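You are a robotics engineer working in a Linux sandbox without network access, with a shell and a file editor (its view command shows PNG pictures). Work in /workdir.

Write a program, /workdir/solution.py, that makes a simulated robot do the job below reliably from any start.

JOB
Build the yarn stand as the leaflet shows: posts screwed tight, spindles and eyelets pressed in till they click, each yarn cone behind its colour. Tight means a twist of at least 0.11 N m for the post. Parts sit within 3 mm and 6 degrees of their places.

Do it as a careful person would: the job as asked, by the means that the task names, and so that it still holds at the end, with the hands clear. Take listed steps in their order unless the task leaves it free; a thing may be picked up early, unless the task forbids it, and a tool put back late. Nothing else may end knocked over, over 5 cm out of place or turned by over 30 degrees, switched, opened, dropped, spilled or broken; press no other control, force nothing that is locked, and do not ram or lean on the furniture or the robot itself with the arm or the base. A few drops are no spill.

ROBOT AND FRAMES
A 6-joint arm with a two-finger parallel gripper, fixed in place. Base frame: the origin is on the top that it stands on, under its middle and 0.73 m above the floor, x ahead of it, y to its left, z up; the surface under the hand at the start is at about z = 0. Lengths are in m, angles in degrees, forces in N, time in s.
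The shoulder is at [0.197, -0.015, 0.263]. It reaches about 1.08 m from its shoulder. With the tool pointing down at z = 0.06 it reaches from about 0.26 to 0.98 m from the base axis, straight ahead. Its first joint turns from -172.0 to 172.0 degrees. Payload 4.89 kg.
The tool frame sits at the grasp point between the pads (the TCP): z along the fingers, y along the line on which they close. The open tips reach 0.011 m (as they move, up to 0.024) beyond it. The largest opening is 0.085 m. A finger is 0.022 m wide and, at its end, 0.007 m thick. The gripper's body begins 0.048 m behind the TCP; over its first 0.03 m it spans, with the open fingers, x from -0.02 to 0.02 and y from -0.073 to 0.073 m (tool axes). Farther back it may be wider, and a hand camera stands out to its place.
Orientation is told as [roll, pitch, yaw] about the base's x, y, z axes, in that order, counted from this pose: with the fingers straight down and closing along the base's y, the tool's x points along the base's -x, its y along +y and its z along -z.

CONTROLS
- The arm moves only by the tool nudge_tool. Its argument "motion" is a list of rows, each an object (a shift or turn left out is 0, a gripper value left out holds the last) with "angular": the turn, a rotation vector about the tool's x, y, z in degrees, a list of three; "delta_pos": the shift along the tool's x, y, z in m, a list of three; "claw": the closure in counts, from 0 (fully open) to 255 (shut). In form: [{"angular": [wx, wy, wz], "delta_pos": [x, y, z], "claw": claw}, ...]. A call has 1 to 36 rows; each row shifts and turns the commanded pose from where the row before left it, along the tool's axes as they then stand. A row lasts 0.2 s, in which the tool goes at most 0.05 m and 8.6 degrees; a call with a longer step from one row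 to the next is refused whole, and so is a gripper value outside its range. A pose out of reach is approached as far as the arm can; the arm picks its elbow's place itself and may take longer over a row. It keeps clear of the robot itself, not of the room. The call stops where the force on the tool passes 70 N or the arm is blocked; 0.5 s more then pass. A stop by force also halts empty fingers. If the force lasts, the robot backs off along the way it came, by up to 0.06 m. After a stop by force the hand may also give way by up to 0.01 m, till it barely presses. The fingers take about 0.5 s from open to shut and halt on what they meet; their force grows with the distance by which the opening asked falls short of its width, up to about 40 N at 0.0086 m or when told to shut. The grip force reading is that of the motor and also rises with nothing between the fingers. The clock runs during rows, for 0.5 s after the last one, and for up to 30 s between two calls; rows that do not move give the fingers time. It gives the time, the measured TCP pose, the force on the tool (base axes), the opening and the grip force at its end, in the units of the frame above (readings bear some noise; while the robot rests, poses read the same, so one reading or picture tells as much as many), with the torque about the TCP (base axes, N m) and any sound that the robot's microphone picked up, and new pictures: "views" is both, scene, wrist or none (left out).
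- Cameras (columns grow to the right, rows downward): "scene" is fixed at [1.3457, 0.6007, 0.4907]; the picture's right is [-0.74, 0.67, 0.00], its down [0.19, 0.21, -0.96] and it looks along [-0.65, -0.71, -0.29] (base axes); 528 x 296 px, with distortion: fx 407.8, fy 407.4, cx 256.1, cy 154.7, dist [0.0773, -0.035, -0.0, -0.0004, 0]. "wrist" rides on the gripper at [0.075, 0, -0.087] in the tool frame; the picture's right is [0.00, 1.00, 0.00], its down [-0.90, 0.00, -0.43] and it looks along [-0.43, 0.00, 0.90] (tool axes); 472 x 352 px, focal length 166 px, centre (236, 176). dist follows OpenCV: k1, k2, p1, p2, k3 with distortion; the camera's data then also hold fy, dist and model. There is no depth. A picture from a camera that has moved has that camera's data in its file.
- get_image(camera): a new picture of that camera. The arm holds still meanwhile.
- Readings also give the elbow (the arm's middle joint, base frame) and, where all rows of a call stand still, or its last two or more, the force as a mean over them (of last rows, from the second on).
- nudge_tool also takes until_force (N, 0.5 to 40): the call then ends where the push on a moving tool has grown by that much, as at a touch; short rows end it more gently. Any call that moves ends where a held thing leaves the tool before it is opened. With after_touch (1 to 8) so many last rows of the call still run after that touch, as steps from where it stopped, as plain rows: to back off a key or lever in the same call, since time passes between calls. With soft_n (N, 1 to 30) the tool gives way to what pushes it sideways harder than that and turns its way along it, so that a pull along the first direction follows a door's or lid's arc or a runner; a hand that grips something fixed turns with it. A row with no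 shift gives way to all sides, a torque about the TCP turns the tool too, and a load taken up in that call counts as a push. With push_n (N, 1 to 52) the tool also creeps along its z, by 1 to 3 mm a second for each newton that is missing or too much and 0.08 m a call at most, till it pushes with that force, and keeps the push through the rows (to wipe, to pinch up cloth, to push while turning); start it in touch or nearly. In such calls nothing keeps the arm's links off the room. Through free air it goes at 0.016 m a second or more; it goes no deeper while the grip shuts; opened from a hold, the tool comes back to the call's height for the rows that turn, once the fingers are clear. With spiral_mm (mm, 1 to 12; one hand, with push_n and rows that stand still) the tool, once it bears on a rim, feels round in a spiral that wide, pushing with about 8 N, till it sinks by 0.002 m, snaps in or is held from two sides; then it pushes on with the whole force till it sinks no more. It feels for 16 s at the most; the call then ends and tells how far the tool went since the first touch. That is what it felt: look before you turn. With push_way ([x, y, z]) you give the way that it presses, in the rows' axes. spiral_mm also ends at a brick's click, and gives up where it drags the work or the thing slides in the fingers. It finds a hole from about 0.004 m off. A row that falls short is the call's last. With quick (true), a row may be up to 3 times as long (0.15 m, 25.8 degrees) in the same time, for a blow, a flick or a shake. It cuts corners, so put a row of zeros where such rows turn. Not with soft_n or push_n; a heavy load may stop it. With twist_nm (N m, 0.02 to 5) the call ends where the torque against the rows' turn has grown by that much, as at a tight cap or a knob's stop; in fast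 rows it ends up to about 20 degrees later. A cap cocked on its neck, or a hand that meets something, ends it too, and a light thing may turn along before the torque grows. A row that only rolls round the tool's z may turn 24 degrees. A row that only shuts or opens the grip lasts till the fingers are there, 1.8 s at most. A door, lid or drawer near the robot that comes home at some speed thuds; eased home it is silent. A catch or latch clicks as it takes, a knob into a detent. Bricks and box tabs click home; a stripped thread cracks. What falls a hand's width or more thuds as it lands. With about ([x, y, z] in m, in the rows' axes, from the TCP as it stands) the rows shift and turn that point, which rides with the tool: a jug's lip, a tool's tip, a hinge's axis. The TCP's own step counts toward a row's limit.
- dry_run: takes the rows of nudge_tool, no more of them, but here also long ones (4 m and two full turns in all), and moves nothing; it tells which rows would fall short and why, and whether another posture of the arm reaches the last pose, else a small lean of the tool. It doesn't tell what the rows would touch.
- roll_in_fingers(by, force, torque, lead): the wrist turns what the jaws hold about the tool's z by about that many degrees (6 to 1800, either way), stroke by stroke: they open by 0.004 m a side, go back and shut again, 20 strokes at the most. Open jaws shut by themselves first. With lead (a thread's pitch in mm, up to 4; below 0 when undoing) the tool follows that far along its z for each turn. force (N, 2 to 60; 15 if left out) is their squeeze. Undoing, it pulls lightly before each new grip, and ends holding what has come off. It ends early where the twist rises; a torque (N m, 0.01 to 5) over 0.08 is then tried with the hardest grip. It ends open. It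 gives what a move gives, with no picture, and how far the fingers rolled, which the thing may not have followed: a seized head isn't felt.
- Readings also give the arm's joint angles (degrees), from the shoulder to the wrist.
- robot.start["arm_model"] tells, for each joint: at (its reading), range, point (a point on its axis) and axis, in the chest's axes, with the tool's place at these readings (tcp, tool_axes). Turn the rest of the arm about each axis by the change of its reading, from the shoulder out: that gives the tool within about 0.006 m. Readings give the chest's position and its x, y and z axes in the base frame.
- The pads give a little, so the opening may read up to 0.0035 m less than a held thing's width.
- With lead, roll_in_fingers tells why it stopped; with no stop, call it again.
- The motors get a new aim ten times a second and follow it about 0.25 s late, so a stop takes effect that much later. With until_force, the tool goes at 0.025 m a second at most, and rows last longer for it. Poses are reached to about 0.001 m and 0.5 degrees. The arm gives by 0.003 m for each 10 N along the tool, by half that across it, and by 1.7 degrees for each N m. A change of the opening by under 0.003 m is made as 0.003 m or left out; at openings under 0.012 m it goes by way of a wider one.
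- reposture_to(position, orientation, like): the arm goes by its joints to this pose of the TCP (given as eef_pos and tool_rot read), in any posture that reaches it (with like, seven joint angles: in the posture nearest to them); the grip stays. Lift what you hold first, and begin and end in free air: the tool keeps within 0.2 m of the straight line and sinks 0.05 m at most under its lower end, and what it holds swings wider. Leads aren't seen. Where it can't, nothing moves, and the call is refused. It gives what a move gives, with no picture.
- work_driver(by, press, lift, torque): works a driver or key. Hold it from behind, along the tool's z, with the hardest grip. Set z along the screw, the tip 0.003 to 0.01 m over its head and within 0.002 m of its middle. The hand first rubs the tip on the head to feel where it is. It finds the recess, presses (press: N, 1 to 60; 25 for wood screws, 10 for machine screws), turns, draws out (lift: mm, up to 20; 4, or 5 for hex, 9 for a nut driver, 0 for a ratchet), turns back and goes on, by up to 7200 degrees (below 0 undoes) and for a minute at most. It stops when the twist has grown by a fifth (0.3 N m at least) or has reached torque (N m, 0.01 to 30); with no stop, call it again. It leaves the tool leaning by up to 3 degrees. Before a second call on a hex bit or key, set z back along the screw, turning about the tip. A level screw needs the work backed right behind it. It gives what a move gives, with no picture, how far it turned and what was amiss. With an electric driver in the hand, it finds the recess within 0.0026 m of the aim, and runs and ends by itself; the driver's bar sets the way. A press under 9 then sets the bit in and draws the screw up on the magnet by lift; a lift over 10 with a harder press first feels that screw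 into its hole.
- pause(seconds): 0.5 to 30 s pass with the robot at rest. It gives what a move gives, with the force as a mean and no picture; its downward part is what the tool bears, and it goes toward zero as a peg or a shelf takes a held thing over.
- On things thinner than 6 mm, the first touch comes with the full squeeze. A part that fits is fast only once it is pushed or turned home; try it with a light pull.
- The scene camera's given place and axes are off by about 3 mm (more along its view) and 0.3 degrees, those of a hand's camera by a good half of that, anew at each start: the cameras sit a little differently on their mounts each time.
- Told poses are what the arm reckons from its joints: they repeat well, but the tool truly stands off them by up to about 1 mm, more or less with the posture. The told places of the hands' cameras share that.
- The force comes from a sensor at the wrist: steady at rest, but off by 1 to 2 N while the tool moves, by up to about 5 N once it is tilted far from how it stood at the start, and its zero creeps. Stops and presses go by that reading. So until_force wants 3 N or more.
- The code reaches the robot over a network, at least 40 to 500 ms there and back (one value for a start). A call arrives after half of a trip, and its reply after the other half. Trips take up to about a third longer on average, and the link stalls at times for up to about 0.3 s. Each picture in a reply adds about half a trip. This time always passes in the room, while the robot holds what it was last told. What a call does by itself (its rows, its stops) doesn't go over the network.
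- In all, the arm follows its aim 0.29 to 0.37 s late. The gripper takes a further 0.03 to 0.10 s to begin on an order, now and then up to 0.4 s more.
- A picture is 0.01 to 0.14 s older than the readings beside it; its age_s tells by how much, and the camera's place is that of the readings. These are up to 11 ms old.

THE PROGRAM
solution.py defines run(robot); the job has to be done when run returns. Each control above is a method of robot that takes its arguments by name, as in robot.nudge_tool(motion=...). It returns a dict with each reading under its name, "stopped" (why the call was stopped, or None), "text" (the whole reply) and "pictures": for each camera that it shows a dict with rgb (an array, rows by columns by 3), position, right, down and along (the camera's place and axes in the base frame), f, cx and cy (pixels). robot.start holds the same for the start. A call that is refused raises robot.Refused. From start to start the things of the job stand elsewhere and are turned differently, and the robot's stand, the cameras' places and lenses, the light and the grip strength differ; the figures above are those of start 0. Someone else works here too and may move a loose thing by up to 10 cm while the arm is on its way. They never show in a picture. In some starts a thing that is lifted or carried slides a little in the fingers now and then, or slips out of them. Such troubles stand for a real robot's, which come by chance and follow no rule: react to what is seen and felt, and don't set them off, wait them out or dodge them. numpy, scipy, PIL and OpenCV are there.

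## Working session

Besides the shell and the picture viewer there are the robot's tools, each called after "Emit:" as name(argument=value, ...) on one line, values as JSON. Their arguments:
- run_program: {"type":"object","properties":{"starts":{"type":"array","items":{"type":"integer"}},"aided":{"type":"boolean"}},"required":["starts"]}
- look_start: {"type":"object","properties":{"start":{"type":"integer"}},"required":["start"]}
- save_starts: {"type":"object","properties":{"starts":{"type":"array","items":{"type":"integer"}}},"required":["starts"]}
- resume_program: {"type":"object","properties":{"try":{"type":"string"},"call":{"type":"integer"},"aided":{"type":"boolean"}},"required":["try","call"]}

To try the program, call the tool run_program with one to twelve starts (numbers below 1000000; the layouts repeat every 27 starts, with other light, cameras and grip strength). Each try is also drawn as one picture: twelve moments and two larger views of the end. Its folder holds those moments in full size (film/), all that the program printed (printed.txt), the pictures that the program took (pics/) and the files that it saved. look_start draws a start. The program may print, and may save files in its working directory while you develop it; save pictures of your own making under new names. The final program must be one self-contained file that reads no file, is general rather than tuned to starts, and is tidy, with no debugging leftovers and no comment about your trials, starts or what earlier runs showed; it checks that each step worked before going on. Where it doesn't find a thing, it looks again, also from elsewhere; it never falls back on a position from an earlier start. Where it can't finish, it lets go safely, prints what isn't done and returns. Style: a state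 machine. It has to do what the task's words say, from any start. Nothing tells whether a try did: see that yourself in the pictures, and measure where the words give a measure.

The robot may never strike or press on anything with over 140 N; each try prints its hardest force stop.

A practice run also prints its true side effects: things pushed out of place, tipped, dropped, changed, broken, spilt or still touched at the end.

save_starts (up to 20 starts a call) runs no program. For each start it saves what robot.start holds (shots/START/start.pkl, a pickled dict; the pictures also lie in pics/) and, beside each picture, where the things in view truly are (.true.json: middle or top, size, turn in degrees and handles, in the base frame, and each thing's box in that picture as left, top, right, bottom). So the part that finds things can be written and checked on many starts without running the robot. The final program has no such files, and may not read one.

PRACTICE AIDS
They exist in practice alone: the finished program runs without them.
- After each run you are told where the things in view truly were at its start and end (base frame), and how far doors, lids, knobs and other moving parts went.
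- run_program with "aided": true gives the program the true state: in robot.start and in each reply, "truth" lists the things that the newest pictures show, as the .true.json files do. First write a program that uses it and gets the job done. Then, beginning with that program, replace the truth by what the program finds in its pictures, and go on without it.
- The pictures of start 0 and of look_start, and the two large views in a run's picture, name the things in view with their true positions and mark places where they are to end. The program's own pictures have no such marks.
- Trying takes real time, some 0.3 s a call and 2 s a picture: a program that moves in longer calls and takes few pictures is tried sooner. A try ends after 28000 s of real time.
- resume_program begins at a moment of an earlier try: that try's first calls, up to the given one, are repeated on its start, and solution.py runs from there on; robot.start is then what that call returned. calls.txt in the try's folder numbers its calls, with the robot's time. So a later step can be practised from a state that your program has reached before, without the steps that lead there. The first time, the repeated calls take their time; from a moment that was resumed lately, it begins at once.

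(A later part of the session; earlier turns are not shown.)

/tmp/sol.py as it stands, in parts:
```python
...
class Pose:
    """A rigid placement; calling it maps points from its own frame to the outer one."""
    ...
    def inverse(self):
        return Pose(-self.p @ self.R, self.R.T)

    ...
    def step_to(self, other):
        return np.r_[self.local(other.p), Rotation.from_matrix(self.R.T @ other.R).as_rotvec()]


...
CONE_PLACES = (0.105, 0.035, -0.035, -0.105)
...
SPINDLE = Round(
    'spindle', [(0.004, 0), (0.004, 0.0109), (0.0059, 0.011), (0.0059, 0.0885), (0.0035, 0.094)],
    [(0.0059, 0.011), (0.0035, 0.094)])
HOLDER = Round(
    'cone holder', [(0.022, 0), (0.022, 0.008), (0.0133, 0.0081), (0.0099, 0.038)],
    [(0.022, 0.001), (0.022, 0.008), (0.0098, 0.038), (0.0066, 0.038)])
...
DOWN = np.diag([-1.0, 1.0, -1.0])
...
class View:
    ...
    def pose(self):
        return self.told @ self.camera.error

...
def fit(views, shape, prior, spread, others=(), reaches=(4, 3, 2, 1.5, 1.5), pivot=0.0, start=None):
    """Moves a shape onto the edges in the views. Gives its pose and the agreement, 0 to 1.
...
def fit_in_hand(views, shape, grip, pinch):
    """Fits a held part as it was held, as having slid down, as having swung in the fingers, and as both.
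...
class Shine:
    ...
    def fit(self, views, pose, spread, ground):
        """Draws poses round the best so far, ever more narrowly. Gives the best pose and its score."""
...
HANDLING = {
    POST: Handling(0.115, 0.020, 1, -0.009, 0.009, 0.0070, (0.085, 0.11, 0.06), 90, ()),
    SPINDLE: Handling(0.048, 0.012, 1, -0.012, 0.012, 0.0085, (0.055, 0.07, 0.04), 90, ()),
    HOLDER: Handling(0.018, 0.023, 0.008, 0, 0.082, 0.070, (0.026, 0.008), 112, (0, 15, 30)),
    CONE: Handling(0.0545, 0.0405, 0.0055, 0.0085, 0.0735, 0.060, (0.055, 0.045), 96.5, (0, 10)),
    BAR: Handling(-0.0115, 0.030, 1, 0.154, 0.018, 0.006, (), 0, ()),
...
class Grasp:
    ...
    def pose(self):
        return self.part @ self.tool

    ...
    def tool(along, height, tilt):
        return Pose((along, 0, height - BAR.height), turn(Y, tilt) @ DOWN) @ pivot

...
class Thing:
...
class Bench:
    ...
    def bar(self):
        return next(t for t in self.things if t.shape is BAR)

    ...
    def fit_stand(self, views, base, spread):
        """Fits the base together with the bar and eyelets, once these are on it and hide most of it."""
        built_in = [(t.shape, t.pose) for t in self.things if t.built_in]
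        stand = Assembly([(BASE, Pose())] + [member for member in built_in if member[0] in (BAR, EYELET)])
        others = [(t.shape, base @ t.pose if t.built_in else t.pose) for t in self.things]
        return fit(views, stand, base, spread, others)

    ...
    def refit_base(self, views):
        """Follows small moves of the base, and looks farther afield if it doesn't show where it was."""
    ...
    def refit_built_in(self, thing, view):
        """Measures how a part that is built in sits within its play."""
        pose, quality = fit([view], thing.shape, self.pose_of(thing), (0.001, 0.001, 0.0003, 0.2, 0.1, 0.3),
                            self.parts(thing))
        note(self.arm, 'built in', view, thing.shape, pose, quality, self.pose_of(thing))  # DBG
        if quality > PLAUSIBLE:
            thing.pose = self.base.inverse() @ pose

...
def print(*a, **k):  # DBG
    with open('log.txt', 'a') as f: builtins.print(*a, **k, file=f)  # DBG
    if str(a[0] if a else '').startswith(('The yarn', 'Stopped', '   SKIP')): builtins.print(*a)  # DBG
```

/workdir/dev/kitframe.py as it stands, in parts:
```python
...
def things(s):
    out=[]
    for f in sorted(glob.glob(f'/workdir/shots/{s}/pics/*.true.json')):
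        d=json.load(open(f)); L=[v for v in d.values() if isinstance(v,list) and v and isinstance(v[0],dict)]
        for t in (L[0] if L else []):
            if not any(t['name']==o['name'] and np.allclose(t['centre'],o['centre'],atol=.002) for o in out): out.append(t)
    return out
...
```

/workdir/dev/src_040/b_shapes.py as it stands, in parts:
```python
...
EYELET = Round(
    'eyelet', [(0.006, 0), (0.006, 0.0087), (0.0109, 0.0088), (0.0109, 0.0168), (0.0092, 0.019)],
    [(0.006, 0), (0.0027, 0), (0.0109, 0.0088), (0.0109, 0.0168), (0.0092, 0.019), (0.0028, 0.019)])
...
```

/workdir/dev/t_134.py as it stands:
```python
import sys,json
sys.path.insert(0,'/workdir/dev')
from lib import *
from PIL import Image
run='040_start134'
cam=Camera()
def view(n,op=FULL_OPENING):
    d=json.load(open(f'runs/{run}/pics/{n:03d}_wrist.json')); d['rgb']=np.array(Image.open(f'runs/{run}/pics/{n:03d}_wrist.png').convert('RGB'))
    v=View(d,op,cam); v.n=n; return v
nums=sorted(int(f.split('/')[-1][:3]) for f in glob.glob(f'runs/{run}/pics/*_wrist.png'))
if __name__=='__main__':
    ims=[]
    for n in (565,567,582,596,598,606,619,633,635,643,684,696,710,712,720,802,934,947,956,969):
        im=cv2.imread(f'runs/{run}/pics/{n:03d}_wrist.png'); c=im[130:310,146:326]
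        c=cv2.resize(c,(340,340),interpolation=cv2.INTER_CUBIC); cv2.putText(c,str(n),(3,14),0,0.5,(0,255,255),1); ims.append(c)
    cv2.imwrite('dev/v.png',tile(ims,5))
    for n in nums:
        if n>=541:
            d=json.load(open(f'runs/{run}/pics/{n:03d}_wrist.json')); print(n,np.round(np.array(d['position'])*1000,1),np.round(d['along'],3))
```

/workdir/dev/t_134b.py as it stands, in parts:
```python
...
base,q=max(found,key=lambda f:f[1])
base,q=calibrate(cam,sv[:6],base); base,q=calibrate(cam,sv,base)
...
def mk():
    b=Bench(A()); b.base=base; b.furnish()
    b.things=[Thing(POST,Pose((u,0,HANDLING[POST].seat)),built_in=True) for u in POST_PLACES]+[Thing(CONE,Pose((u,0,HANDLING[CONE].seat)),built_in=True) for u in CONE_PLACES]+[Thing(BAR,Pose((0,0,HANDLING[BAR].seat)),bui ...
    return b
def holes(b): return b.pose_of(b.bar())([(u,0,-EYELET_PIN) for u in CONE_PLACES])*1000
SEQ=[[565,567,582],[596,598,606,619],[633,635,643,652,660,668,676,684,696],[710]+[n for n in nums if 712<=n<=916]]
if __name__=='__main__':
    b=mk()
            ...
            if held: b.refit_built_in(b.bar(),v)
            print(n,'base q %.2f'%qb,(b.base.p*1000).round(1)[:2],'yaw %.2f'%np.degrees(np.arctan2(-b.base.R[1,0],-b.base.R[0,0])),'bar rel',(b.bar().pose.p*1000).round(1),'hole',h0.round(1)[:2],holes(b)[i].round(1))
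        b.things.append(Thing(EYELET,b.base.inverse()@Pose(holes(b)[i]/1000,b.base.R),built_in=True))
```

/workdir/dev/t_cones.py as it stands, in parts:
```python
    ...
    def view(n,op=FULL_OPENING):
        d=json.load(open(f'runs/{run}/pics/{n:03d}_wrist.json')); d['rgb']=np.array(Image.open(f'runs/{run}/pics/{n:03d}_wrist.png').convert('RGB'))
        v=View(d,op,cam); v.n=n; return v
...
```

```bash
cd /workdir && sed -i 's/^run=.040_start134./sol.note=lambda *a,**k: None\n&/' dev/t_134.py && python dev/t_134b.py
```

```text
base [ 640.4213 -278.5703   29.9638] 0.8860537893090885
565 base q 0.78 [ 640.4 -279.2] yaw 179.86 bar rel [  0.   -0.3 154.1] hole [ 745.4 -279.5] [ 745.4 -279.7  175.3]
567 base q 0.81 [ 640.7 -279. ] yaw 179.93 bar rel [  0.2  -0.5 154. ] hole [ 745.7 -279.4] [ 745.9 -279.5  175.2]
582 base q 0.81 [ 640.8 -279. ] yaw 179.85 bar rel [  0.2  -0.5 154. ] hole [ 746.  -279.6] [ 746.  -279.6  175.2]
596 base q 0.72 [ 640.6 -279.2] yaw 179.82 bar rel [  0.3  -0.6 154. ] hole [ 675.8 -279.8] [ 675.9 -280.   175.2]
598 base q 0.85 [ 641.2 -279.1] yaw 179.83 bar rel [ -0.1  -0.5 154. ] hole [ 676.4 -279.9] [ 676.  -279.7  175.1]
606 base q 0.84 [ 641.3 -279.1] yaw 179.81 bar rel [ -0.3  -0.6 153.9] hole [ 676.1 -279.7] [ 676.  -279.7  175.1]
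619 base q 0.84 [ 641.2 -279.1] yaw 179.83 bar rel [ -0.3  -0.6 153.9] hole [ 675.8 -279.7] [ 675.8 -279.7  175.1]
633 base q 0.74 [ 641.3 -279.2] yaw 179.75 bar rel [ -0.1  -0.5 153.9] hole [ 605.9 -279.7] [ 606.1 -279.7  175.1]
635 base q 0.83 [ 641.8 -279.2] yaw 179.84 bar rel [ -0.6  -0.5 153.8] hole [ 606.6 -279.8] [ 606.2 -279.7  175. ]
643 base q 0.82 [ 641.9 -279.3] yaw 179.82 bar rel [ -0.8  -0.4 153.7] hole [ 606.3 -279.8] [ 606.1 -279.7  174.9]
652 base q 0.83 [ 642.  -279.3] yaw 179.83 bar rel [ -0.8  -0.5 153.7] hole [ 606.2 -279.8] [ 606.2 -279.8  174.8]
660 base q 0.85 [ 642.1 -279.2] yaw 179.84 bar rel [ -0.8  -0.5 153.6] hole [ 606.3 -279.7] [ 606.3 -279.8  174.8]
668 base q 0.84 [ 641.5 -279.5] yaw 179.85 bar rel [ -0.6  -0.6 153.5] hole [ 605.7 -280. ] [ 605.9 -280.1  174.7]
676 base q 0.83 [ 641.6 -279.4] yaw 179.81 bar rel [ -0.8  -0.6 153.5] hole [ 605.9 -280. ] [ 605.7 -280.   174.6]
684 base q 0.83 [ 641.7 -279.4] yaw 179.81 bar rel [ -0.7  -0.6 153.5] hole [ 605.8 -280. ] [ 606.  -280.1  174.6]
696 base q 0.85 [ 641.1 -278.9] yaw 179.81 bar rel [ -0.7  -0.6 153.5] hole [ 605.4 -279.6] [ 605.4 -279.6  174.6]
710 base q 0.76 [ 640.9 -278.8] yaw 179.80 bar rel [ -0.6  -0.5 153.5] hole [ 535.2 -279.5] [ 535.3 -279.4  174.5]
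712 base q 0.84 [ 641.5 -279. ] yaw 179.83 bar rel [ -1.2  -0.6 153.5] hole [ 535.8 -279.6] [ 535.2 -279.5  174.5]
720 base q 0.86 [ 641.8 -278.9] yaw 179.90 bar rel [ -1.5  -0.6 153.5] hole [ 535.6 -279.5] [ 535.3 -279.5  174.5]
728 base q 0.85 [ 641.9 -278.9] yaw 179.93 bar rel [ -1.5  -0.6 153.5] hole [ 535.4 -279.6] [ 535.4 -279.6  174.5]
737 base q 0.84 [ 642.  -279.1] yaw 179.92 bar rel [ -1.6  -0.7 153.6] hole [ 535.4 -279.7] [ 535.4 -279.7  174.6]
745 base q 0.85 [ 641.7 -278.9] yaw 179.93 bar rel [ -1.5  -0.7 153.5] hole [ 535.1 -279.6] [ 535.2 -279.6  174.5]
753 base q 0.86 [ 641.7 -278.9] yaw 179.91 bar rel [ -1.4  -0.7 153.5] hole [ 535.2 -279.6] [ 535.2 -279.6  174.4]
761 base q 0.86 [ 641.5 -278.9] yaw 179.93 bar rel [ -1.5  -0.7 153.5] hole [ 535.  -279.6] [ 535.  -279.6  174.4]
769 base q 0.85 [ 641.9 -279. ] yaw 179.92 bar rel [ -1.3  -0.7 153.5] hole [ 535.3 -279.6] [ 535.5 -279.6  174.4]
778 base q 0.84 [ 642. -279.] yaw 179.95 bar rel [ -1.3  -0.7 153.4] hole [ 535.7 -279.6] [ 535.7 -279.6  174.3]
786 base q 0.86 [ 642. -279.] yaw 179.97 bar rel [ -1.3  -0.7 153.4] hole [ 535.7 -279.7] [ 535.7 -279.7  174.3]
794 base q 0.86 [ 641.6 -278.9] yaw 179.96 bar rel [ -1.3  -0.7 153.4] hole [ 535.3 -279.6] [ 535.3 -279.6  174.3]
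802 base q 0.83 [ 641.8 -278.5] yaw 179.91 bar rel [ -1.2  -0.6 153.4] hole [ 535.4 -279.1] [ 535.6 -279.   174.2]
810 base q 0.84 [ 641.7 -278.7] yaw 179.90 bar rel [ -1.2  -0.6 153.4] hole [ 535.5 -279.2] [ 535.5 -279.1  174.2]
818 base q 0.86 [ 641.5 -278.8] yaw 179.92 bar rel [ -1.6  -0.7 153.4] hole [ 535.3 -279.3] [ 534.9 -279.3  174.3]
827 base q 0.86 [ 641.7 -278.8] yaw 179.96 bar rel [ -1.5  -0.6 153.4] hole [ 535.1 -279.3] [ 535.2 -279.3  174.3]
835 base q 0.85 [ 641.9 -278.9] yaw 179.96 bar rel [ -1.4  -0.6 153.4] hole [ 535.4 -279.4] [ 535.5 -279.3  174.2]
843 base q 0.86 [ 641.7 -278.6] yaw 179.99 bar rel [ -1.3  -0.6 153.4] hole [ 535.4 -279.1] [ 535.5 -279.   174.2]
851 base q 0.85 [ 641.5 -278.6] yaw 180.00 bar rel [ -1.1  -0.7 153.3] hole [ 535.2 -279.1] [ 535.4 -279.1  174.1]
859 base q 0.85 [ 641.5 -278.6] yaw -179.98 bar rel [ -1.2  -0.6 153.3] hole [ 535.4 -279.1] [ 535.2 -279.1  174.1]
867 base q 0.85 [ 641.8 -278.8] yaw 179.99 bar rel [ -1.4  -0.5 153.4] hole [ 535.6 -279.2] [ 535.4 -279.1  174.2]
875 base q 0.85 [ 641.8 -278.9] yaw 179.98 bar rel [ -1.5  -0.5 153.4] hole [ 535.4 -279.2] [ 535.3 -279.2  174.2]
884 base q 0.87 [ 641.8 -278.6] yaw -179.98 bar rel [ -1.4  -0.6 153.5] hole [ 535.3 -279. ] [ 535.4 -279.   174.3]
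892 base q 0.85 [ 641.9 -278.8] yaw -179.98 bar rel [ -1.6  -0.5 153.6] hole [ 535.5 -279.2] [ 535.3 -279.1  174.4]
900 base q 0.85 [ 642.  -278.7] yaw 179.98 bar rel [ -1.6  -0.6 153.6] hole [ 535.4 -279. ] [ 535.4 -279.   174.4]
908 base q 0.86 [ 641.9 -278.8] yaw 179.98 bar rel [ -1.5  -0.6 153.6] hole [ 535.4 -279.1] [ 535.4 -279.1  174.4]
916 base q 0.85 [ 642.  -278.6] yaw -179.97 bar rel [ -1.5  -0.7 153.6] hole [ 535.5 -279.1] [ 535.5 -279.1  174.5]
```

```bash
cd /workdir && grep -n "# DBG" dev/src/h_job.py dev/src/g_bench.py dev/src/e_arm.py | cut -c1-230; python dev/build.py && grep -c DBG solution.py
```

```text
dev/src/h_job.py:80:            print(f'{self.arm.time:6.1f} {state.name}', self.step if state is State.FIND else '')  # DBG
dev/src/h_job.py:82:                state = debug_state(self, state)  # DBG
dev/src/h_job.py:85:                print('   TROUBLE', trouble)  # DBG
dev/src/h_job.py:90:                print('   ERROR', __import__('traceback').format_exc())  # DBG
dev/src/h_job.py:93:            save_notes(self)  # DBG
dev/src/h_job.py:115:        self.steps = debug_steps(self)  # DBG
dev/src/h_job.py:168:        print('   shove', tool.p, tool.axis, shift)  # DBG
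dev/src/h_job.py:174:            print('   shoved', (arm.pose.p - tool.p) * 1000, arm.force)  # DBG
dev/src/h_job.py:192:            print('   grasp value %.4f tilt %.0f op %.3f roll %.0f span %.3f' % (grasp.value, angle(grasp.pose.axis, -Z), grasp.opening, *posture(grasp.pose)[1:]))  # DBG
dev/src/h_job.py:244:            print('   grasp miss', (arm.pose.p - grasp.pose.p) * 1000)  # DBG
dev/src/h_job.py:253:        print('   gripped %.4f of %.4f %.1f' % (arm.opening, grasp.width, arm.squeeze), arm.force, arm.torque)  # DBG
dev/src/h_job.py:304:        note(self.arm, 'hand', view, thing.shape, view.tool @ grip, quality, view.tool @ self.first_grip)  # DBG
dev/src/h_job.py:371:        print('   raised', arm.force, arm.torque, arm.opening, arm.look().number)  # DBG
dev/src/h_job.py:374:        print('   foot', (frame.p - grasp.part.p) * 1000, arm.force)  # DBG
dev/src/h_job.py:378:            print('   laying', arm.force, arm.torque, arm.opening)  # DBG
dev/src/h_job.py:381:        print('   laid', arm.force, arm.torque, arm.opening, arm.pose.p * 1000, arm.look().number)  # DBG
dev/src/h_job.py:446:            print('   line up', miss[:2] * 1000, end='')  # DBG
dev/src/h_job.py:448:        print()  # DBG
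dev/src/h_job.py:466:                    print('   probe', offset[:2] * 1000, 'height %.1f' % (self.height() * 1000), 'miss', (self.seat().p - arm.pose(self.grip.p))[:2] * 1000, arm.force)  # DBG
dev/src/h_job.py:485:        print('   turned %.0f' % (arm.roll - before), 'z %.1f' % (self.height() * 1000), arm.force, arm.torque, (arm.stopped or '')[:40])  # DBG
dev/src/h_job.py:528:        print('   total turn %.0f' % turned)  # DBG
dev/src/h_job.py:551:            print('   press %.1f' % (depth * 1000), 'z %.1f' % ((arm.pose.p[2] - start.p[2]) * 1000), arm.force, arm.clicked)  # DBG
dev/src/h_job.py:556:        if 't' in mode(self): return State.CHECK  # DBG
dev/src/h_job.py:572:            print('   lowered', 'height %.1f' % (self.height() * 1000), arm.force, arm.torque)  # DBG
dev/src/h_job.py:631:            note(self.arm, 'check', views[-1], thing.shape, pose, quality, seat)  # DBG
dev/src/h_job.py:668:        if debug_skip(self): return State.NEXT_STEP  # DBG
dev/src/g_bench.py:148:        note(self.arm, 'spot base', views[-1], BASE, pose, quality, self.base)  # DBG
dev/src/g_bench.py:156:        note(self.arm, 'base', views[-1], BASE, pose, quality, self.base)  # DBG
dev/src/g_bench.py:173:        note(self.arm, 'built in', view, thing.shape, pose, quality, self.pose_of(thing))  # DBG
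dev/src/g_bench.py:206:        print('survey', self.base.p, '%.2f' % quality, self.labels, Pose().step_to(self.arm.camera.error) * 1000)  # DBG
dev/src/g_bench.py:227:        print('   found', shape.name, ' '.join('%.2f(%.3f %.3f)%s' % (t.quality, *t.pose.p[:2], '' if self.has_room(t, *self.loose(shape)) else 'X') for t in things[:KIT[shape] + 2]))  # DBG
dev/src/g_bench.py:246:        note(self.arm, 'refit', view, thing.shape, pose, quality, thing.pose)  # DBG
dev/src/g_bench.py:267:        print('   shades', np.array(bar.shades), np.array(self.first_shades))  # DBG
dev/src/g_bench.py:268:        if debug_upturned(self): return True  # DBG
dev/src/g_bench.py:302:        print('   examined', ' '.join('%.2f' % q for _, q in found), 'lean %.0f' % angle(pose.axis, Z), pose(shape.middle) * 1000)  # DBG
dev/src/g_bench.py:303:        for view in views: note(self.arm, 'examine', view, shape, pose, quality)  # DBG
dev/src/g_bench.py:325:            print('   leaning', ' '.join('%.2f' % q for _, q in found))  # DBG
dev/src/g_bench.py:351:                print('   hanging %.2f' % quality, pose(shape.middle) * 1000, angle(pose.axis, Z), likeness(views, material, pose(inner_points(shape))))  # DBG
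dev/src/g_bench.py:357:        print('   leads', ' '.join('%.2f(%.3f %.3f)' % (q, *p(shape.middle)[:2]) for p, q in leads[:6]))  # DBG
dev/src/e_arm.py:99:        self.shots = 0  # DBG
dev/src/e_arm.py:111:        self.time, self.squeeze = reply['time'], reply['grasp_force']  # DBG
dev/src/e_arm.py:112:        if 'leant' in reply['text']: print('   LEANT', [k for k in reply if 'leant' in k])  # DBG
dev/src/e_arm.py:113:        if reply.get('heard') or (self.stopped and 'asked' not in self.stopped): print('   !', self.time, reply.get('heard'), self.stopped)  # DBG
dev/src/e_arm.py:118:        self.shots += 1  # DBG
dev/src/e_arm.py:119:        view.number, view.truth = self.shots, reply.get('truth')  # DBG
dev/src/e_arm.py:171:            print('   dry run refused', __import__('traceback').format_exc()[-200:])  # DBG
dev/src/e_arm.py:173:        if reply.get('would fall short'): print('   dry run', reply['text'][:300])  # DBG
110
```

Emit:
run_program(starts=[134], aided=true)

```text
start 134: the program ran to its end; ended at 1155 s after 693 calls; force stops 0; side effects: none; picture: runs/041_start134/film.png
truly, at the start (base frame, m): cone holder middle [0.538, -0.379, 0.027], turned 80.0 degrees; yarn cone middle [0.98, -0.325, 0.051], turned -101.0 degrees; cone holder middle [0.192, -0.348, 0.019], turned -82.0 degrees; yarn cone middle [0.88, -0.242, 0.051], turned -180.0 degrees; cone holder middle [0.499, -0.026, 0.019], turned 174.0 degrees; yarn cone middle [0.88, -0.342, 0.051], turned -180.0 degrees; cone holder middle [0.181, -0.195, 0.019], turned -19.0 degrees; yarn cone middle [0.965, -0.242, 0.051], turned -180.0 degrees; guide bar middle [0.635, -0.157, 0.015], turned -180.0 degrees; post middle [0.79, -0.387, 0.095], turned -180.0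 degrees; post middle [0.72, -0.387, 0.095], turned -180.0 degrees; cone spindle middle [0.395, -0.172, 0.057], turned -180.0 degrees; cone spindle middle [0.395, -0.242, 0.057], turned -180.0 degrees; cone spindle middle [0.335, -0.172, 0.057], turned -180.0 degrees; cone spindle middle [0.335, -0.242, 0.057], turned -180.0 degrees; eyelet middle [0.985, -0.16, 0.02], turned -180.0 degrees
truly, at the end (base frame, m): cone holder middle [0.745, -0.279, 0.049], turned 79.0 degrees; yarn cone middle [0.744, -0.28, 0.081], turned -96.0 degrees; cone holder middle [0.676, -0.279, 0.049], turned -28.0 degrees; yarn cone middle [0.675, -0.279, 0.081], turned -170.0 degrees; cone holder middle [0.536, -0.279, 0.049], turned 154.0 degrees; yarn cone middle [0.605, -0.28, 0.081], turned 176.0 degrees; cone holder middle [0.606, -0.28, 0.049], turned 12.0 degrees; yarn cone middle [0.536, -0.279, 0.081], turned 80.0 degrees; guide bar middle [0.641, -0.28, 0.177], turned -180.0 degrees; post middle [0.473, -0.279, 0.105], turned 178.0 degrees; post middle [0.809, -0.279, 0.105], turned -163.0 degrees; eyelet middle [0.536, -0.28, 0.185], turned -180.0 degrees; eyelet middle [0.606, -0.28, 0.185], turned -160.0 degrees; eyelet middle [0.676, -0.28, 0.185], turned 160.0 degrees; eyelet middle [0.746, -0.28, 0.185], turned 180.0 degrees; stand base middle [0.641, -0.267, 0.019], turned -180.0 degrees
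The yarn stand is built.
```

```bash
cd /workdir && n=$(grep -n "FIND guide bar" runs/041_start134/log.txt | head -1 | cut -d: -f1); grep survey runs/041_start134/log.txt; tail -n +$n runs/041_start134/log.txt | grep -v "press\|grasp\|refit\|NEXT\|TAKE" | cut -c1-150 | head -150
```

```text
survey [ 0.64 -0.28  0.03] 0.90 ['white', 'red', 'black', 'yellow'] [-0.08 -0.15 -0.62  1.71 -1.36  3.43]
 957.6 FIND guide bar at +0 mm from the middle of the base
   route 2+5 rows of 10, room 0.040 ends 0.012
   route 2+1 rows of 6, room 0.035 ends 0.012
   route 2+1 rows of 6, room 0.035 ends 0.012
   route 1+5 rows of 3, room 0.040 ends 0.012
   route 1+5 rows of 3, room 0.040 ends 0.012
   gripped 0.0300 of 0.0300 41.6 [-0.9  -2.39  0.54] [ 0.4  -0.06  0.03]
   shades [0.17 0.18] [0.17 0.18]
 975.1 CARRY 
   placing value 0.0239
   route 6+1 rows of 10, room 0.039 ends 0.012
   route 6+1 rows of 10, room 0.039 ends 0.012
   in hand 0.80 0.80 0.00 0.00 0
   #113 hand guide bar q 0.80 [-0.1  -0.06  0.15 -0.    0.14  0.04] err [-0.54  0.36 -0.55]
   #113 base base q 0.79 [-0.24 -0.35 -0.   -0.    0.    0.07]  
 979.3 INSERT 
   in hand 0.81 0.00 0.00 0.00 0
   #114 hand guide bar q 0.81 [-0.14 -0.08  0.16 -0.    0.13  0.04] err [ 0.33 -0.01  0.04]
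   #114 base base q 0.85 [ 0.03 -0.14  0.   -0.   -0.   -0.03]  
   line up [-0.49  0.13]   line up [-0.29 -0.17]   line up [-0.29 -0.07]
   probe [0. 0.] height 0.2 miss [ 0.47 -0.28] [-1.  -2.1  0.8]
 990.1 LOWER 
   lowered height 0.2 [-0.6 -1.8  1.3] [ 0.34  0.06 -0.08]
 991.7 CHECK 
   #115 base base q 0.89 [ 0.08  0.49  0.    0.    0.   -0.05]  
   #115 check guide bar q 0.83 [-0.13 -0.48  0.12 -0.1   0.13  0.23] err [0.61 0.29 0.09]
 994.6 FIND eyelet at +105 mm from the middle of the base
   route 2+5 rows of 11, room 0.039 ends 0.012
   route 2+5 rows of 11, room 0.039 ends 0.012
   gripped 0.0221 of 0.0220 42.2 [-1.12 -2.5   0.79] [ 0.33 -0.21  0.01]
1009.2 CARRY 
   placing value 0.0076
   route 6+1 rows of 10, room 0.037 ends 0.012
   route 6+1 rows of 10, room 0.037 ends 0.012
   in hand 0.66 0.66 0.66 0.00 0
   #118 hand eyelet q 0.66 [-0.2  -0.04 -0.08  0.    0.03  0.  ] err [-239.09 -118.33  264.61]
   #118 base base q 0.83 [-0.38 -0.31  0.   -0.   -0.    0.03]  
   #118 built in guide bar q 0.85 [-0.06 -0.29 -0.01 -0.   -0.    0.07] err [ 0.32  0.18 -0.04]
1013.3 INSERT 
   in hand 0.80 0.80 0.00 0.00 0
   #119 hand eyelet q 0.80 [-0.15 -0.03 -0.02 -0.    0.02  0.  ] err [-239.21 -118.48  185.7 ]
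   #119 base base q 0.86 [-0.17  0.15 -0.    0.    0.    0.07]  
   #119 built in guide bar q 0.82 [ 0.07 -0.07 -0.05 -0.    0.01  0.04] err [ 0.22  0.26 -0.09]
   line up [-1.06  0.16]   line up [ 0.44 -0.24]   line up [ 0.64 -0.44]
   probe [0. 0.] height 7.8 miss [-0.16 -0.24] [-0.8 -2.9 -0.5]
   probe [0. 0.] height 1.6 miss [ 0.14 -0.04] [-1.7 -2.3  3.6]
1023.8 PRESS 
   ! 1030.5 snap None
1031.8 CHECK 
   #120 base base q 0.87 [ 0.34 -0.24 -0.    0.   -0.   -0.02]  
   #120 check eyelet q 0.77 [-0.21  0.    1.01  0.02 -0.12  0.  ] err [-239.67 -118.56  165.66]
1035.0 FIND eyelet at +35 mm from the middle of the base
   route 2+5 rows of 10, room 0.040 ends 0.012
   route 2+5 rows of 10, room 0.040 ends 0.012
   gripped 0.0221 of 0.0220 41.8 [-1.27 -2.01  0.25] [ 0.27 -0.17  0.03]
1049.0 CARRY 
   placing value 0.0078
   route 6+1 rows of 12, room 0.037 ends 0.012
   route 6+1 rows of 12, room 0.037 ends 0.012
   in hand 0.71 0.74 0.71 0.00 0
   #123 hand eyelet q 0.71 [-0.03 -0.08  0.11 -0.   -0.02 -0.  ] err [-309.83 -119.04  263.96]
   #123 base base q 0.86 [-0.21 -0.11 -0.    0.    0.   -0.03]  
   #123 built in guide bar q 0.82 [-0.01 -0.09 -0.02 -0.    0.01  0.03] err [ 0.34 -0.18 -0.11]
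1053.6 INSERT 
   in hand 0.83 0.00 0.00 0.00 0
   #124 hand eyelet q 0.83 [-0.09  0.05 -0.09  0.    0.04  0.  ] err [-309.17 -119.18  185.19]
   #124 base base q 0.86 [ 0.63  0.13 -0.   -0.   -0.   -0.02]  
   #124 built in guide bar q 0.82 [-0.33  0.02 -0.07 -0.01 -0.    0.08] err [ 0.64 -0.03 -0.18]
   line up [0.14 0.11]   line up [-0.26 -0.19]   line up [-0.16 -0.29]
   probe [0. 0.] height 1.6 miss [-0.16 -0.09] [-1.2 -2.   0.4]
1063.1 PRESS 
   ! 1068.8 snap None
1070.2 CHECK 
   #125 base base q 0.87 [ 0.18 -0.06 -0.    0.   -0.   -0.07]  
   #125 check eyelet q 0.79 [-0.22 -0.03  1.25 -0.01 -0.05 -0.  ] err [-309.42 -118.98  165.78]
1073.4 FIND eyelet at -35 mm from the middle of the base
   route 2+5 rows of 12, room 0.037 ends 0.012
   route 2+5 rows of 12, room 0.037 ends 0.012
   gripped 0.0221 of 0.0220 41.7 [-0.89 -2.51 -0.04] [ 0.34 -0.16  0.02]
1087.7 CARRY 
   placing value 0.0083
   route 6+1 rows of 14, room 0.037 ends 0.012
   route 6+1 rows of 14, room 0.037 ends 0.012
   in hand 0.71 0.70 0.70 0.00 0
   #128 hand eyelet q 0.71 [ 0.02 -0.03  0.03  0.    0.06 -0.  ] err [-379.36 -119.52  264.69]
   #128 base base q 0.87 [-0.02 -0.03 -0.   -0.    0.   -0.04]  
   #128 built in guide bar q 0.87 [ 0.07 -0.1   0.01 -0.01  0.01 -0.03] err [-0.14 -0.22 -0.18]
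1092.7 INSERT 
   in hand 0.73 0.74 0.73 0.00 0
   #129 hand eyelet q 0.73 [-0.01  0.02  0.15 -0.   -0.02 -0.  ] err [-379.3  -119.24  186.01]
   #129 base base q 0.84 [ 0.71  0.19 -0.    0.    0.    0.03]  
   #129 built in guide bar q 0.86 [-0.69  0.09 -0.04 -0.   -0.01  0.04] err [-0.12  0.06 -0.22]
   line up [ 0.24 -0.1 ]   line up [-0.16 -0.  ]   line up [-0.16  0.1 ]
   probe [0. 0.] height 1.9 miss [-0.16 -0.  ] [-1.1 -2.6  0.7]
1102.1 PRESS 
   ! 1106.2 snap None
1107.5 CHECK 
   #130 base base q 0.84 [ 0.09 -0.01  0.    0.   -0.   -0.01]  
   #130 check eyelet q 0.79 [-0.05  0.03  1.47 -0.08 -0.03 -0.  ] err [-379.1  -119.03  165.94]
1110.6 FIND eyelet at -105 mm from the middle of the base
   route 2+5 rows of 14, room 0.037 ends 0.012
   route 2+5 rows of 14, room 0.037 ends 0.012
   gripped 0.0221 of 0.0220 42.0 [-1.29 -2.65  0.49] [ 0.39 -0.18  0.08]
1126.0 CARRY 
   placing value 0.0077
   route 6+1 rows of 16, room 0.036 ends 0.012
   route 6+1 rows of 16, room 0.036 ends 0.012
   in hand 0.74 0.75 0.74 0.00 0
   #133 hand eyelet q 0.74 [ 0.23 -0.02  0.29 -0.   -0.   -0.  ] err [0.64 0.23 0.29]
   #133 base base q 0.85 [-0.47 -0.47 -0.   -0.   -0.   -0.07]  
   #133 built in guide bar q 0.83 [ 0.75  0.05 -0.05 -0.   -0.01  0.05] err [ 0.25 -0.36 -0.27]
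1131.5 INSERT 
   in hand 0.76 0.78 0.00 0.00 0
   #134 hand eyelet q 0.76 [ 0.23 -0.07  0.19 -0.01 -0.01  0.  ] err [ 0.95 -0.08 -0.2 ]
   #134 base base q 0.82 [ 0.16  0.27 -0.   -0.    0.    0.05]  
   #134 built in guide bar q 0.77 [-0.32 -0.17 -0.05 -0.   -0.01 -0.08] err [ 0.1  -0.27 -0.32]
   line up [0.3  0.35]   line up [0.4  0.29]   line up [-0.9  -0.25]
   probe [0. 0.] height 7.7 miss [-0.6  -0.51] [-1.7 -2.4 -0.6]
   probe [0. 0.] height 1.8 miss [ 0.23 -0.15] [-1.5 -2.3  4.3]
1142.0 PRESS 
   ! 1147.5 snap None
1148.8 CHECK 
   #135 base base q 0.86 [ 0.49 -0.14  0.    0.   -0.    0.08]  
   #135 check eyelet q 0.80 [-0.25  0.17  0.35 -0.17 -0.21 -0.  ] err [ 0.3   0.31 -0.34]
1152.0 FINISH 
The yarn stand is built.
   route 1+1 rows of 2, room 0.040 ends 0.012
```

```bash
cd /workdir && cat > dev/t_134c.py <<'E'
from t_134b import *
how=HANDLING[EYELET]
for i,seq in enumerate(SEQ+[[954,956]]):
    true=np.array([0.745,0.675,0.605,0.535,0.535][i:i+1]+[-0.28])
    v=view(seq[1],0.0221)
    foot=Pose(np.r_[true,v.tool.p[2]-0.01],np.eye(3))
    best=None
    for dz in np.arange(-0.012,0.012,0.003):
        p,q=fit([v],EYELET,Pose(np.r_[true,0.1752+how.entry+0.012+dz]),(0.003,0.003,0.003,0.2,0.2,0))
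        if best is None or q>best[1]: best=(p,q)
    p,q=best; g=v.tool.inverse()@p
    print('eyelet',i,'q %.2f'%q,'grip',(g.p*1000).round(1),'foot',(p.p*1000).round(1))
    for n in seq:
        if n in (582,619,696): continue
        w=view(n,0.0221)
        r,q,m=fit_in_hand([w],EYELET,g,0.015)
        print('   ',n,(w.tool(g.p)*1000).round(1),(r.p*1000).round(1),'%.2f'%q,m)
E
python dev/t_134c.py; sed -n 143,150p dev/src/b_shapes.py; grep -n "class Assembly" -A25 dev/src/b_shapes.py
```

```text
base [ 640.4213 -278.5703   29.9638] 0.8860537893090885
eyelet 0 q 0.81 grip [ 0.4  0.  34.8] foot [ 745.7 -280.3  196.2]
    565 [ 744.7 -279.3  276.3] [ 0.5 -0.  34.7] 0.69 False
    567 [ 745.7 -280.3  196.2] [ 0.4  0.  34.7] 0.81 False
eyelet 1 q 0.78 grip [ 0.8  0.1 34.9] foot [ 676.2 -280.3  196.8]
    596 [ 675.6 -280.   276.3] [ 0.8  0.  34.8] 0.69 False
    598 [ 676.2 -280.3  196.8] [ 0.8  0.1 34.9] 0.78 False
    606 [ 676.1 -280.8  196.7] [ 0.8  0.1 34.9] 0.79 False
eyelet 2 q 0.77 grip [ 2.8  0.  32.5] foot [ 605.4 -280.5  198.1]
    633 [ 604.9 -280.1  277.8] [ 2.8 -0.1 32.5] 0.76 False
    635 [ 605.4 -280.5  198.1] [ 2.8 -0.  32.5] 0.75 False
    643 [ 605.5 -280.4  198.5] [ 2.8 -0.  32.5] 0.76 False
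    652 [ 605.2 -280.9  198. ] [ 2.8  0.  32.5] 0.75 False
    660 [ 605.2 -280.1  198.1] [ 2.8 -0.  32.5] 0.75 False
    668 [ 605.9 -280.7  197.6] [ 2.8 -0.  32.5] 0.75 False
    676 [ 605.5 -280.4  198. ] [ 2.8 -0.  32.5] 0.74 False
    684 [ 605.  -280.5  198.2] [ 2.8 -0.  32.5] 0.75 False
eyelet 3 q 0.76 grip [ 5.1 -0.2 36.9] foot [ 535.4 -280.   195.1]
    710 [ 535.4 -280.3  274.2] [ 5.1 -0.1 37. ] 0.77 False
    712 [ 535.4 -280.   195.1] [ 5.1 -0.2 36.9] 0.77 False
    720 [ 535.5 -280.   194.8] [ 5.1 -0.1 36.9] 0.78 False
    728 [ 534.9 -280.3  195.4] [ 5.1 -0.1 36.9] 0.76 False
    737 [ 534.9 -280.1  195.5] [ 5.1 -0.1 36.9] 0.77 False
    745 [ 535.1 -280.1  195.6] [ 5.1 -0.1 36.9] 0.76 False
    753 [ 534.3 -280.5  195.2] [ 5.1 -0.1 36.9] 0.77 False
    761 [ 534.6 -280.6  194.7] [ 5.1 -0.1 36.9] 0.74 False
    769 [ 533.8 -279.8  195.1] [ 5.1 -0.1 36.9] 0.78 False
    778 [ 533.9 -280.2  195. ] [ 5.1 -0.1 36.9] 0.75 False
    786 [ 534.1 -280.6  194.7] [ 5.1 -0.1 36.9] 0.75 False
    794 [ 533.9 -279.7  194.9] [ 5.1 -0.1 36.9] 0.75 False
    802 [ 533.7 -280.2  194.7] [ 5.1 -0.1 36.8] 0.76 False
    810 [ 533.6 -279.6  194.9] [ 5.1 -0.1 36.9] 0.73 False
    818 [ 532.8 -279.9  195.1] [ 5.1 -0.1 36.9] 0.76 False
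    827 [ 532.3 -279.8  195.1] [ 5.  -0.1 36.8] 0.74 False
    835 [ 532.8 -280.1  194.5] [ 5.  -0.1 36.8] 0.75 False
    843 [ 533.1 -279.2  194.6] [ 5.1 -0.  36.9] 0.77 False
    851 [ 532.5 -280.   194.5] [ 5.1 -0.1 36.9] 0.77 False
    859 [ 532.3 -280.   194.6] [ 5.  -0.1 36.8] 0.76 False
    867 [ 531.7 -279.7  194.9] [ 5.  -0.1 36.8] 0.76 False
    875 [ 531.7 -279.6  194.4] [ 5.  -0.1 36.8] 0.76 False
    884 [ 531.2 -280.1  194.3] [ 5.  -0.1 36.8] 0.77 False
    892 [ 531.8 -279.7  195. ] [ 5.  -0.1 36.8] 0.76 False
    900 [ 530.9 -279.4  195.1] [ 5.  -0.1 36.8] 0.76 False
    908 [ 530.9 -279.7  194.7] [ 5.  -0.1 36.8] 0.75 False
    916 [ 531.4 -279.8  195. ] [ 5.  -0.1 36.8] 0.76 False
eyelet 4 q 0.78 grip [ 5.7 -0.2 35.4] foot [ 534.7 -280.7  195.6]
    954 [ 534.1 -280.4  273.7] [ 5.1 -0.1 34.9] 0.74 False
    956 [ 534.7 -280.7  195.6] [ 5.7 -0.1 35.4] 0.78 False
                  (0.0094, 0.0847)],
    [(0.0272, 0.0045), (0.0185, 0.077), (0.0094, 0.0847), (0.0078, 0.0847)])
EYELET = Round(
    'eyelet', [(0.006, 0), (0.006, 0.0087), (0.0109, 0.0088), (0.0109, 0.0168), (0.0092, 0.019)],
    [(0.006, 0), (0.0027, 0), (0.0109, 0.0088), (0.0109, 0.0168), (0.0092, 0.019), (0.0028, 0.019)])


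# ---------------------------------------------------------------- the hand
79:class Assembly:
80-    """Shapes that move as one, each at its pose in a common frame."""
81-
82-    def __init__(self, members):
83-        self.members = members
84-
85-    def edges(self, eye):
86-        pieces = [(pose, *shape.edges(pose.local(eye))) for shape, pose in self.members]
87-        return joined([(pose(points), tangents @ pose.R.T) for pose, points, tangents in pieces])
88-
89-
90-def nearest(points, solids):
91-    """The distance of each point from the nearest of some shapes at their poses."""
92-    return np.min([shape.distance(pose.local(points)) for shape, pose in solids], axis=0)
93-
94-
95-def ground_height(points, ground):
96-    """The height of the topmost of some level boxes under each point."""
97-    heights = np.zeros(points.shape[:-1])
98-    for box, pose in ground:
99-        local = pose.local(points) * [1, 1, 0] + box.high[2] * Z
100-        heights = np.maximum(heights, (box.distance(local) < 1e-6) * pose(local)[..., 2])
101-    return heights
102-
103-
104-def has_fallen(pose):
```

```bash
cd /workdir && cat > dev/t_134d.py <<'E'
from t_134b import *
how=HANDLING[EYELET]
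def replay(b,verbose=True):
    out=[]
    for i,seq in enumerate(SEQ):
        v=view(seq[1],0.0221)
        g=Pose((0.0005,0,0.0348),DOWN) if i<3 else v.tool.inverse()@Pose((0.5354,-0.28,0.1951))
        g=fit_in_hand([v],EYELET,g,0.015)[0]
        held=Thing(EYELET,v.tool@g); b.things.append(held)
        for n in seq:
            hold=n not in (582,619,696)
            v=view(n,0.0221 if hold else 0.04)
            if hold: held.pose=v.tool@g
            else: held.pose=Pose(holes(b)[i]/1000,b.base.R)
            p,qb=b.fit_stand([v],b.base,(0.003,0.003,0,0,0,1))
            b.refit_base([v]); h0=holes(b)[i]
            if hold: b.refit_built_in(b.bar(),v)
            if verbose: print(n,'base q %.2f'%qb,(b.base.p*1000).round(1)[:2],'bar rel',(Pose().step_to(b.bar().pose)*[1e3,1e3,1e3,57.3,57.3,57.3]).round(2),'hole',h0.round(1)[:2],holes(b)[i].round(1),'foot',(held.pose.p*1000).round(1))
        held.pose=b.base.inverse()@Pose(holes(b)[i]/1000,b.base.R); held.built_in=True
if __name__=='__main__':
    b=mk()
    b.things+=[Thing(s,Pose((u,0,HANDLING[s].seat)),built_in=True) for u in CONE_PLACES for s in (SPINDLE,HOLDER)]
    replay(b)
E
python dev/t_134d.py
```

```text
base [ 640.4213 -278.5703   29.9638] 0.8860537893090885
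565 base q 0.83 [ 640.4 -279.2] bar rel [ -0.    -0.32 154.09  -0.    -0.     0.06] hole [ 745.4 -279.5] [ 745.4 -279.8  175.3] foot [ 744.7 -279.4  276.3]
567 base q 0.82 [ 640.7 -279. ] bar rel [  0.13  -0.52 154.03  -0.01   0.     0.09] hole [ 745.7 -279.4] [ 745.8 -279.5  175.2] foot [ 745.7 -280.3  196.3]
582 base q 0.85 [ 640.9 -279. ] bar rel [  0.13  -0.52 154.03  -0.01   0.     0.09] hole [ 746.  -279.7] [ 746.  -279.7  175.2] foot [ 745.8 -279.5  175.2]
596 base q 0.84 [ 640.7 -279.2] bar rel [  0.17  -0.64 154.    -0.01   0.01   0.09] hole [ 675.9 -279.8] [ 675.9 -280.   175.2] foot [ 675.6 -280.1  276.3]
598 base q 0.86 [ 641.2 -279.1] bar rel [ -0.17  -0.56 153.95  -0.01   0.01   0.13] hole [ 676.3 -279.8] [ 676.  -279.7  175.1] foot [ 676.3 -280.4  196.8]
606 base q 0.86 [ 641.3 -279. ] bar rel [ -0.33  -0.57 153.9   -0.02   0.01   0.14] hole [ 676.1 -279.7] [ 676.  -279.7  175.1] foot [ 676.2 -280.9  196.7]
619 base q 0.87 [ 641.3 -279.1] bar rel [ -0.33  -0.57 153.9   -0.02   0.01   0.14] hole [ 675.9 -279.7] [ 675.9 -279.7  175.1] foot [ 676.  -279.7  175.1]
633 base q 0.87 [ 641.4 -279.1] bar rel [ -0.24  -0.55 153.88  -0.02   0.01   0.15] hole [ 606.  -279.7] [ 606.1 -279.7  175. ] foot [ 606.7 -280.2  275.3]
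635 base q 0.84 [ 641.8 -279.2] bar rel [ -0.63  -0.47 153.78  -0.02  -0.     0.17] hole [ 606.5 -279.8] [ 606.1 -279.7  174.9] foot [ 607.2 -280.6  195.5]
643 base q 0.84 [ 642.  -279.3] bar rel [ -0.81  -0.43 153.7   -0.03  -0.02   0.17] hole [ 606.3 -279.8] [ 606.1 -279.7  174.8] foot [ 607.3 -280.5  195.9]
652 base q 0.84 [ 642.1 -279.3] bar rel [ -0.87  -0.48 153.65  -0.03  -0.03   0.15] hole [ 606.2 -279.8] [ 606.2 -279.8  174.8] foot [ 607.  -281.   195.4]
660 base q 0.85 [ 642.1 -279.2] bar rel [ -0.86  -0.52 153.58  -0.04  -0.04   0.14] hole [ 606.2 -279.8] [ 606.2 -279.8  174.7] foot [ 607.  -280.2  195.5]
668 base q 0.85 [ 641.6 -279.5] bar rel [ -0.64  -0.58 153.49  -0.04  -0.05   0.14] hole [ 605.7 -280. ] [ 605.9 -280.1  174.6] foot [ 607.7 -280.8  195. ]
676 base q 0.85 [ 641.6 -279.4] bar rel [ -0.89  -0.58 153.48  -0.05  -0.06   0.16] hole [ 606. -280.] [ 605.7 -280.   174.6] foot [ 607.3 -280.5  195.4]
684 base q 0.84 [ 641.7 -279.4] bar rel [ -0.84  -0.61 153.43  -0.05  -0.07   0.18] hole [ 605.8 -280. ] [ 605.9 -280.1  174.5] foot [ 606.8 -280.6  195.6]
696 base q 0.88 [ 641.2 -278.9] bar rel [ -0.84  -0.61 153.43  -0.05  -0.07   0.18] hole [ 605.4 -279.6] [ 605.4 -279.6  174.5] foot [ 605.9 -280.1  174.5]
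710 base q 0.87 [ 641.  -278.8] bar rel [ -0.69  -0.56 153.48  -0.05  -0.08   0.17] hole [ 535.1 -279.4] [ 535.3 -279.4  174.5] foot [ 535.5 -280.3  274.2]
712 base q 0.84 [ 641.6 -279. ] bar rel [ -1.34  -0.59 153.48  -0.06  -0.08   0.11] hole [ 535.9 -279.6] [ 535.3 -279.5  174.5] foot [ 535.4 -280.   195.1]
720 base q 0.85 [ 641.9 -278.9] bar rel [ -1.76  -0.59 153.51  -0.06  -0.08   0.09] hole [ 535.6 -279.6] [ 535.1 -279.5  174.5] foot [ 535.6 -280.   194.8]
728 base q 0.85 [ 642.2 -278.9] bar rel [ -1.78  -0.63 153.53  -0.06  -0.08   0.06] hole [ 535.4 -279.6] [ 535.4 -279.6  174.5] foot [ 535.  -280.3  195.4]
737 base q 0.83 [ 642.3 -279.1] bar rel [ -1.84  -0.68 153.57  -0.07  -0.08   0.05] hole [ 535.5 -279.7] [ 535.4 -279.7  174.6] foot [ 535.  -280.1  195.5]
745 base q 0.85 [ 641.9 -278.9] bar rel [ -1.66  -0.66 153.53  -0.07  -0.09   0.05] hole [ 535.  -279.6] [ 535.2 -279.6  174.5] foot [ 535.1 -280.1  195.6]
753 base q 0.87 [ 641.8 -278.9] bar rel [ -1.59  -0.73 153.49  -0.07  -0.1    0.01] hole [ 535.2 -279.6] [ 535.2 -279.6  174.5] foot [ 534.4 -280.5  195.2]
761 base q 0.86 [ 641.6 -279. ] bar rel [ -1.67  -0.75 153.5   -0.07  -0.11  -0.01] hole [ 535.  -279.6] [ 534.9 -279.6  174.4] foot [ 534.7 -280.6  194.7]
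769 base q 0.85 [ 642. -279.] bar rel [ -1.48  -0.72 153.46  -0.08  -0.12  -0.  ] hole [ 535.3 -279.6] [ 535.5 -279.6  174.4] foot [ 533.8 -279.8  195.1]
778 base q 0.84 [ 642.2 -279. ] bar rel [ -1.49  -0.76 153.43  -0.08  -0.13  -0.03] hole [ 535.7 -279.7] [ 535.7 -279.6  174.3] foot [ 534.  -280.2  195. ]
786 base q 0.86 [ 642.2 -279. ] bar rel [ -1.51  -0.72 153.42  -0.08  -0.14  -0.02] hole [ 535.7 -279.7] [ 535.7 -279.7  174.3] foot [ 534.1 -280.6  194.7]
794 base q 0.86 [ 641.8 -278.9] bar rel [ -1.61  -0.74 153.45  -0.08  -0.14  -0.01] hole [ 535.3 -279.6] [ 535.2 -279.6  174.3] foot [ 533.9 -279.7  194.9]
802 base q 0.83 [ 642.  -278.5] bar rel [ -1.47  -0.65 153.42  -0.08  -0.15  -0.02] hole [ 535.4 -279.1] [ 535.6 -279.   174.3] foot [ 533.7 -280.2  194.7]
810 base q 0.85 [ 641.8 -278.7] bar rel [ -1.36  -0.66 153.4   -0.09  -0.16  -0.04] hole [ 535.4 -279.2] [ 535.5 -279.1  174.3] foot [ 533.6 -279.6  194.9]
818 base q 0.88 [ 641.5 -278.9] bar rel [ -1.57  -0.71 153.43  -0.09  -0.16  -0.08] hole [ 535.2 -279.3] [ 535.  -279.3  174.3] foot [ 532.8 -279.9  195.1]
827 base q 0.86 [ 641.8 -278.8] bar rel [ -1.58  -0.66 153.43  -0.09  -0.16  -0.08] hole [ 535.2 -279.3] [ 535.2 -279.3  174.3] foot [ 532.4 -279.8  195.1]
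835 base q 0.86 [ 642.  -278.9] bar rel [ -1.49  -0.6  153.4   -0.09  -0.17  -0.08] hole [ 535.4 -279.4] [ 535.5 -279.3  174.2] foot [ 532.8 -280.1  194.5]
843 base q 0.88 [ 641.8 -278.6] bar rel [ -1.37  -0.56 153.38  -0.1   -0.18  -0.07] hole [ 535.3 -279.1] [ 535.4 -279.   174.2] foot [ 533.1 -279.2  194.6]
851 base q 0.87 [ 641.6 -278.7] bar rel [ -1.34  -0.62 153.36  -0.1   -0.19  -0.11] hole [ 535.2 -279.1] [ 535.3 -279.1  174.2] foot [ 532.5 -280.   194.4]
859 base q 0.86 [ 641.7 -278.6] bar rel [ -1.44  -0.62 153.36  -0.1   -0.19  -0.12] hole [ 535.3 -279.1] [ 535.2 -279.1  174.2] foot [ 532.3 -280.   194.6]
867 base q 0.86 [ 642.  -278.7] bar rel [ -1.6   -0.56 153.39  -0.1   -0.18  -0.11] hole [ 535.6 -279.2] [ 535.4 -279.2  174.2] foot [ 531.8 -279.7  194.9]
875 base q 0.86 [ 641.9 -278.9] bar rel [ -1.64  -0.54 153.42  -0.11  -0.18  -0.11] hole [ 535.3 -279.3] [ 535.3 -279.2  174.2] foot [ 531.8 -279.6  194.4]
884 base q 0.87 [ 641.9 -278.6] bar rel [ -1.57  -0.57 153.45  -0.11  -0.17  -0.13] hole [ 535.3 -279. ] [ 535.3 -279.   174.3] foot [ 531.2 -280.1  194.3]
892 base q 0.86 [ 642.1 -278.8] bar rel [ -1.77  -0.55 153.52  -0.12  -0.16  -0.14] hole [ 535.5 -279.2] [ 535.3 -279.2  174.4] foot [ 531.9 -279.7  195. ]
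900 base q 0.86 [ 642.1 -278.7] bar rel [ -1.7   -0.62 153.52  -0.12  -0.17  -0.17] hole [ 535.4 -279. ] [ 535.4 -279.1  174.4] foot [ 530.9 -279.4  195.1]
908 base q 0.86 [ 642.1 -278.8] bar rel [ -1.66  -0.7  153.53  -0.12  -0.17  -0.2 ] hole [ 535.4 -279.1] [ 535.4 -279.1  174.4] foot [ 530.9 -279.7  194.7]
916 base q 0.87 [ 642.1 -278.6] bar rel [ -1.64  -0.74 153.53  -0.13  -0.17  -0.22] hole [ 535.5 -279.1] [ 535.5 -279.1  174.4] foot [ 531.4 -279.8  195. ]
```

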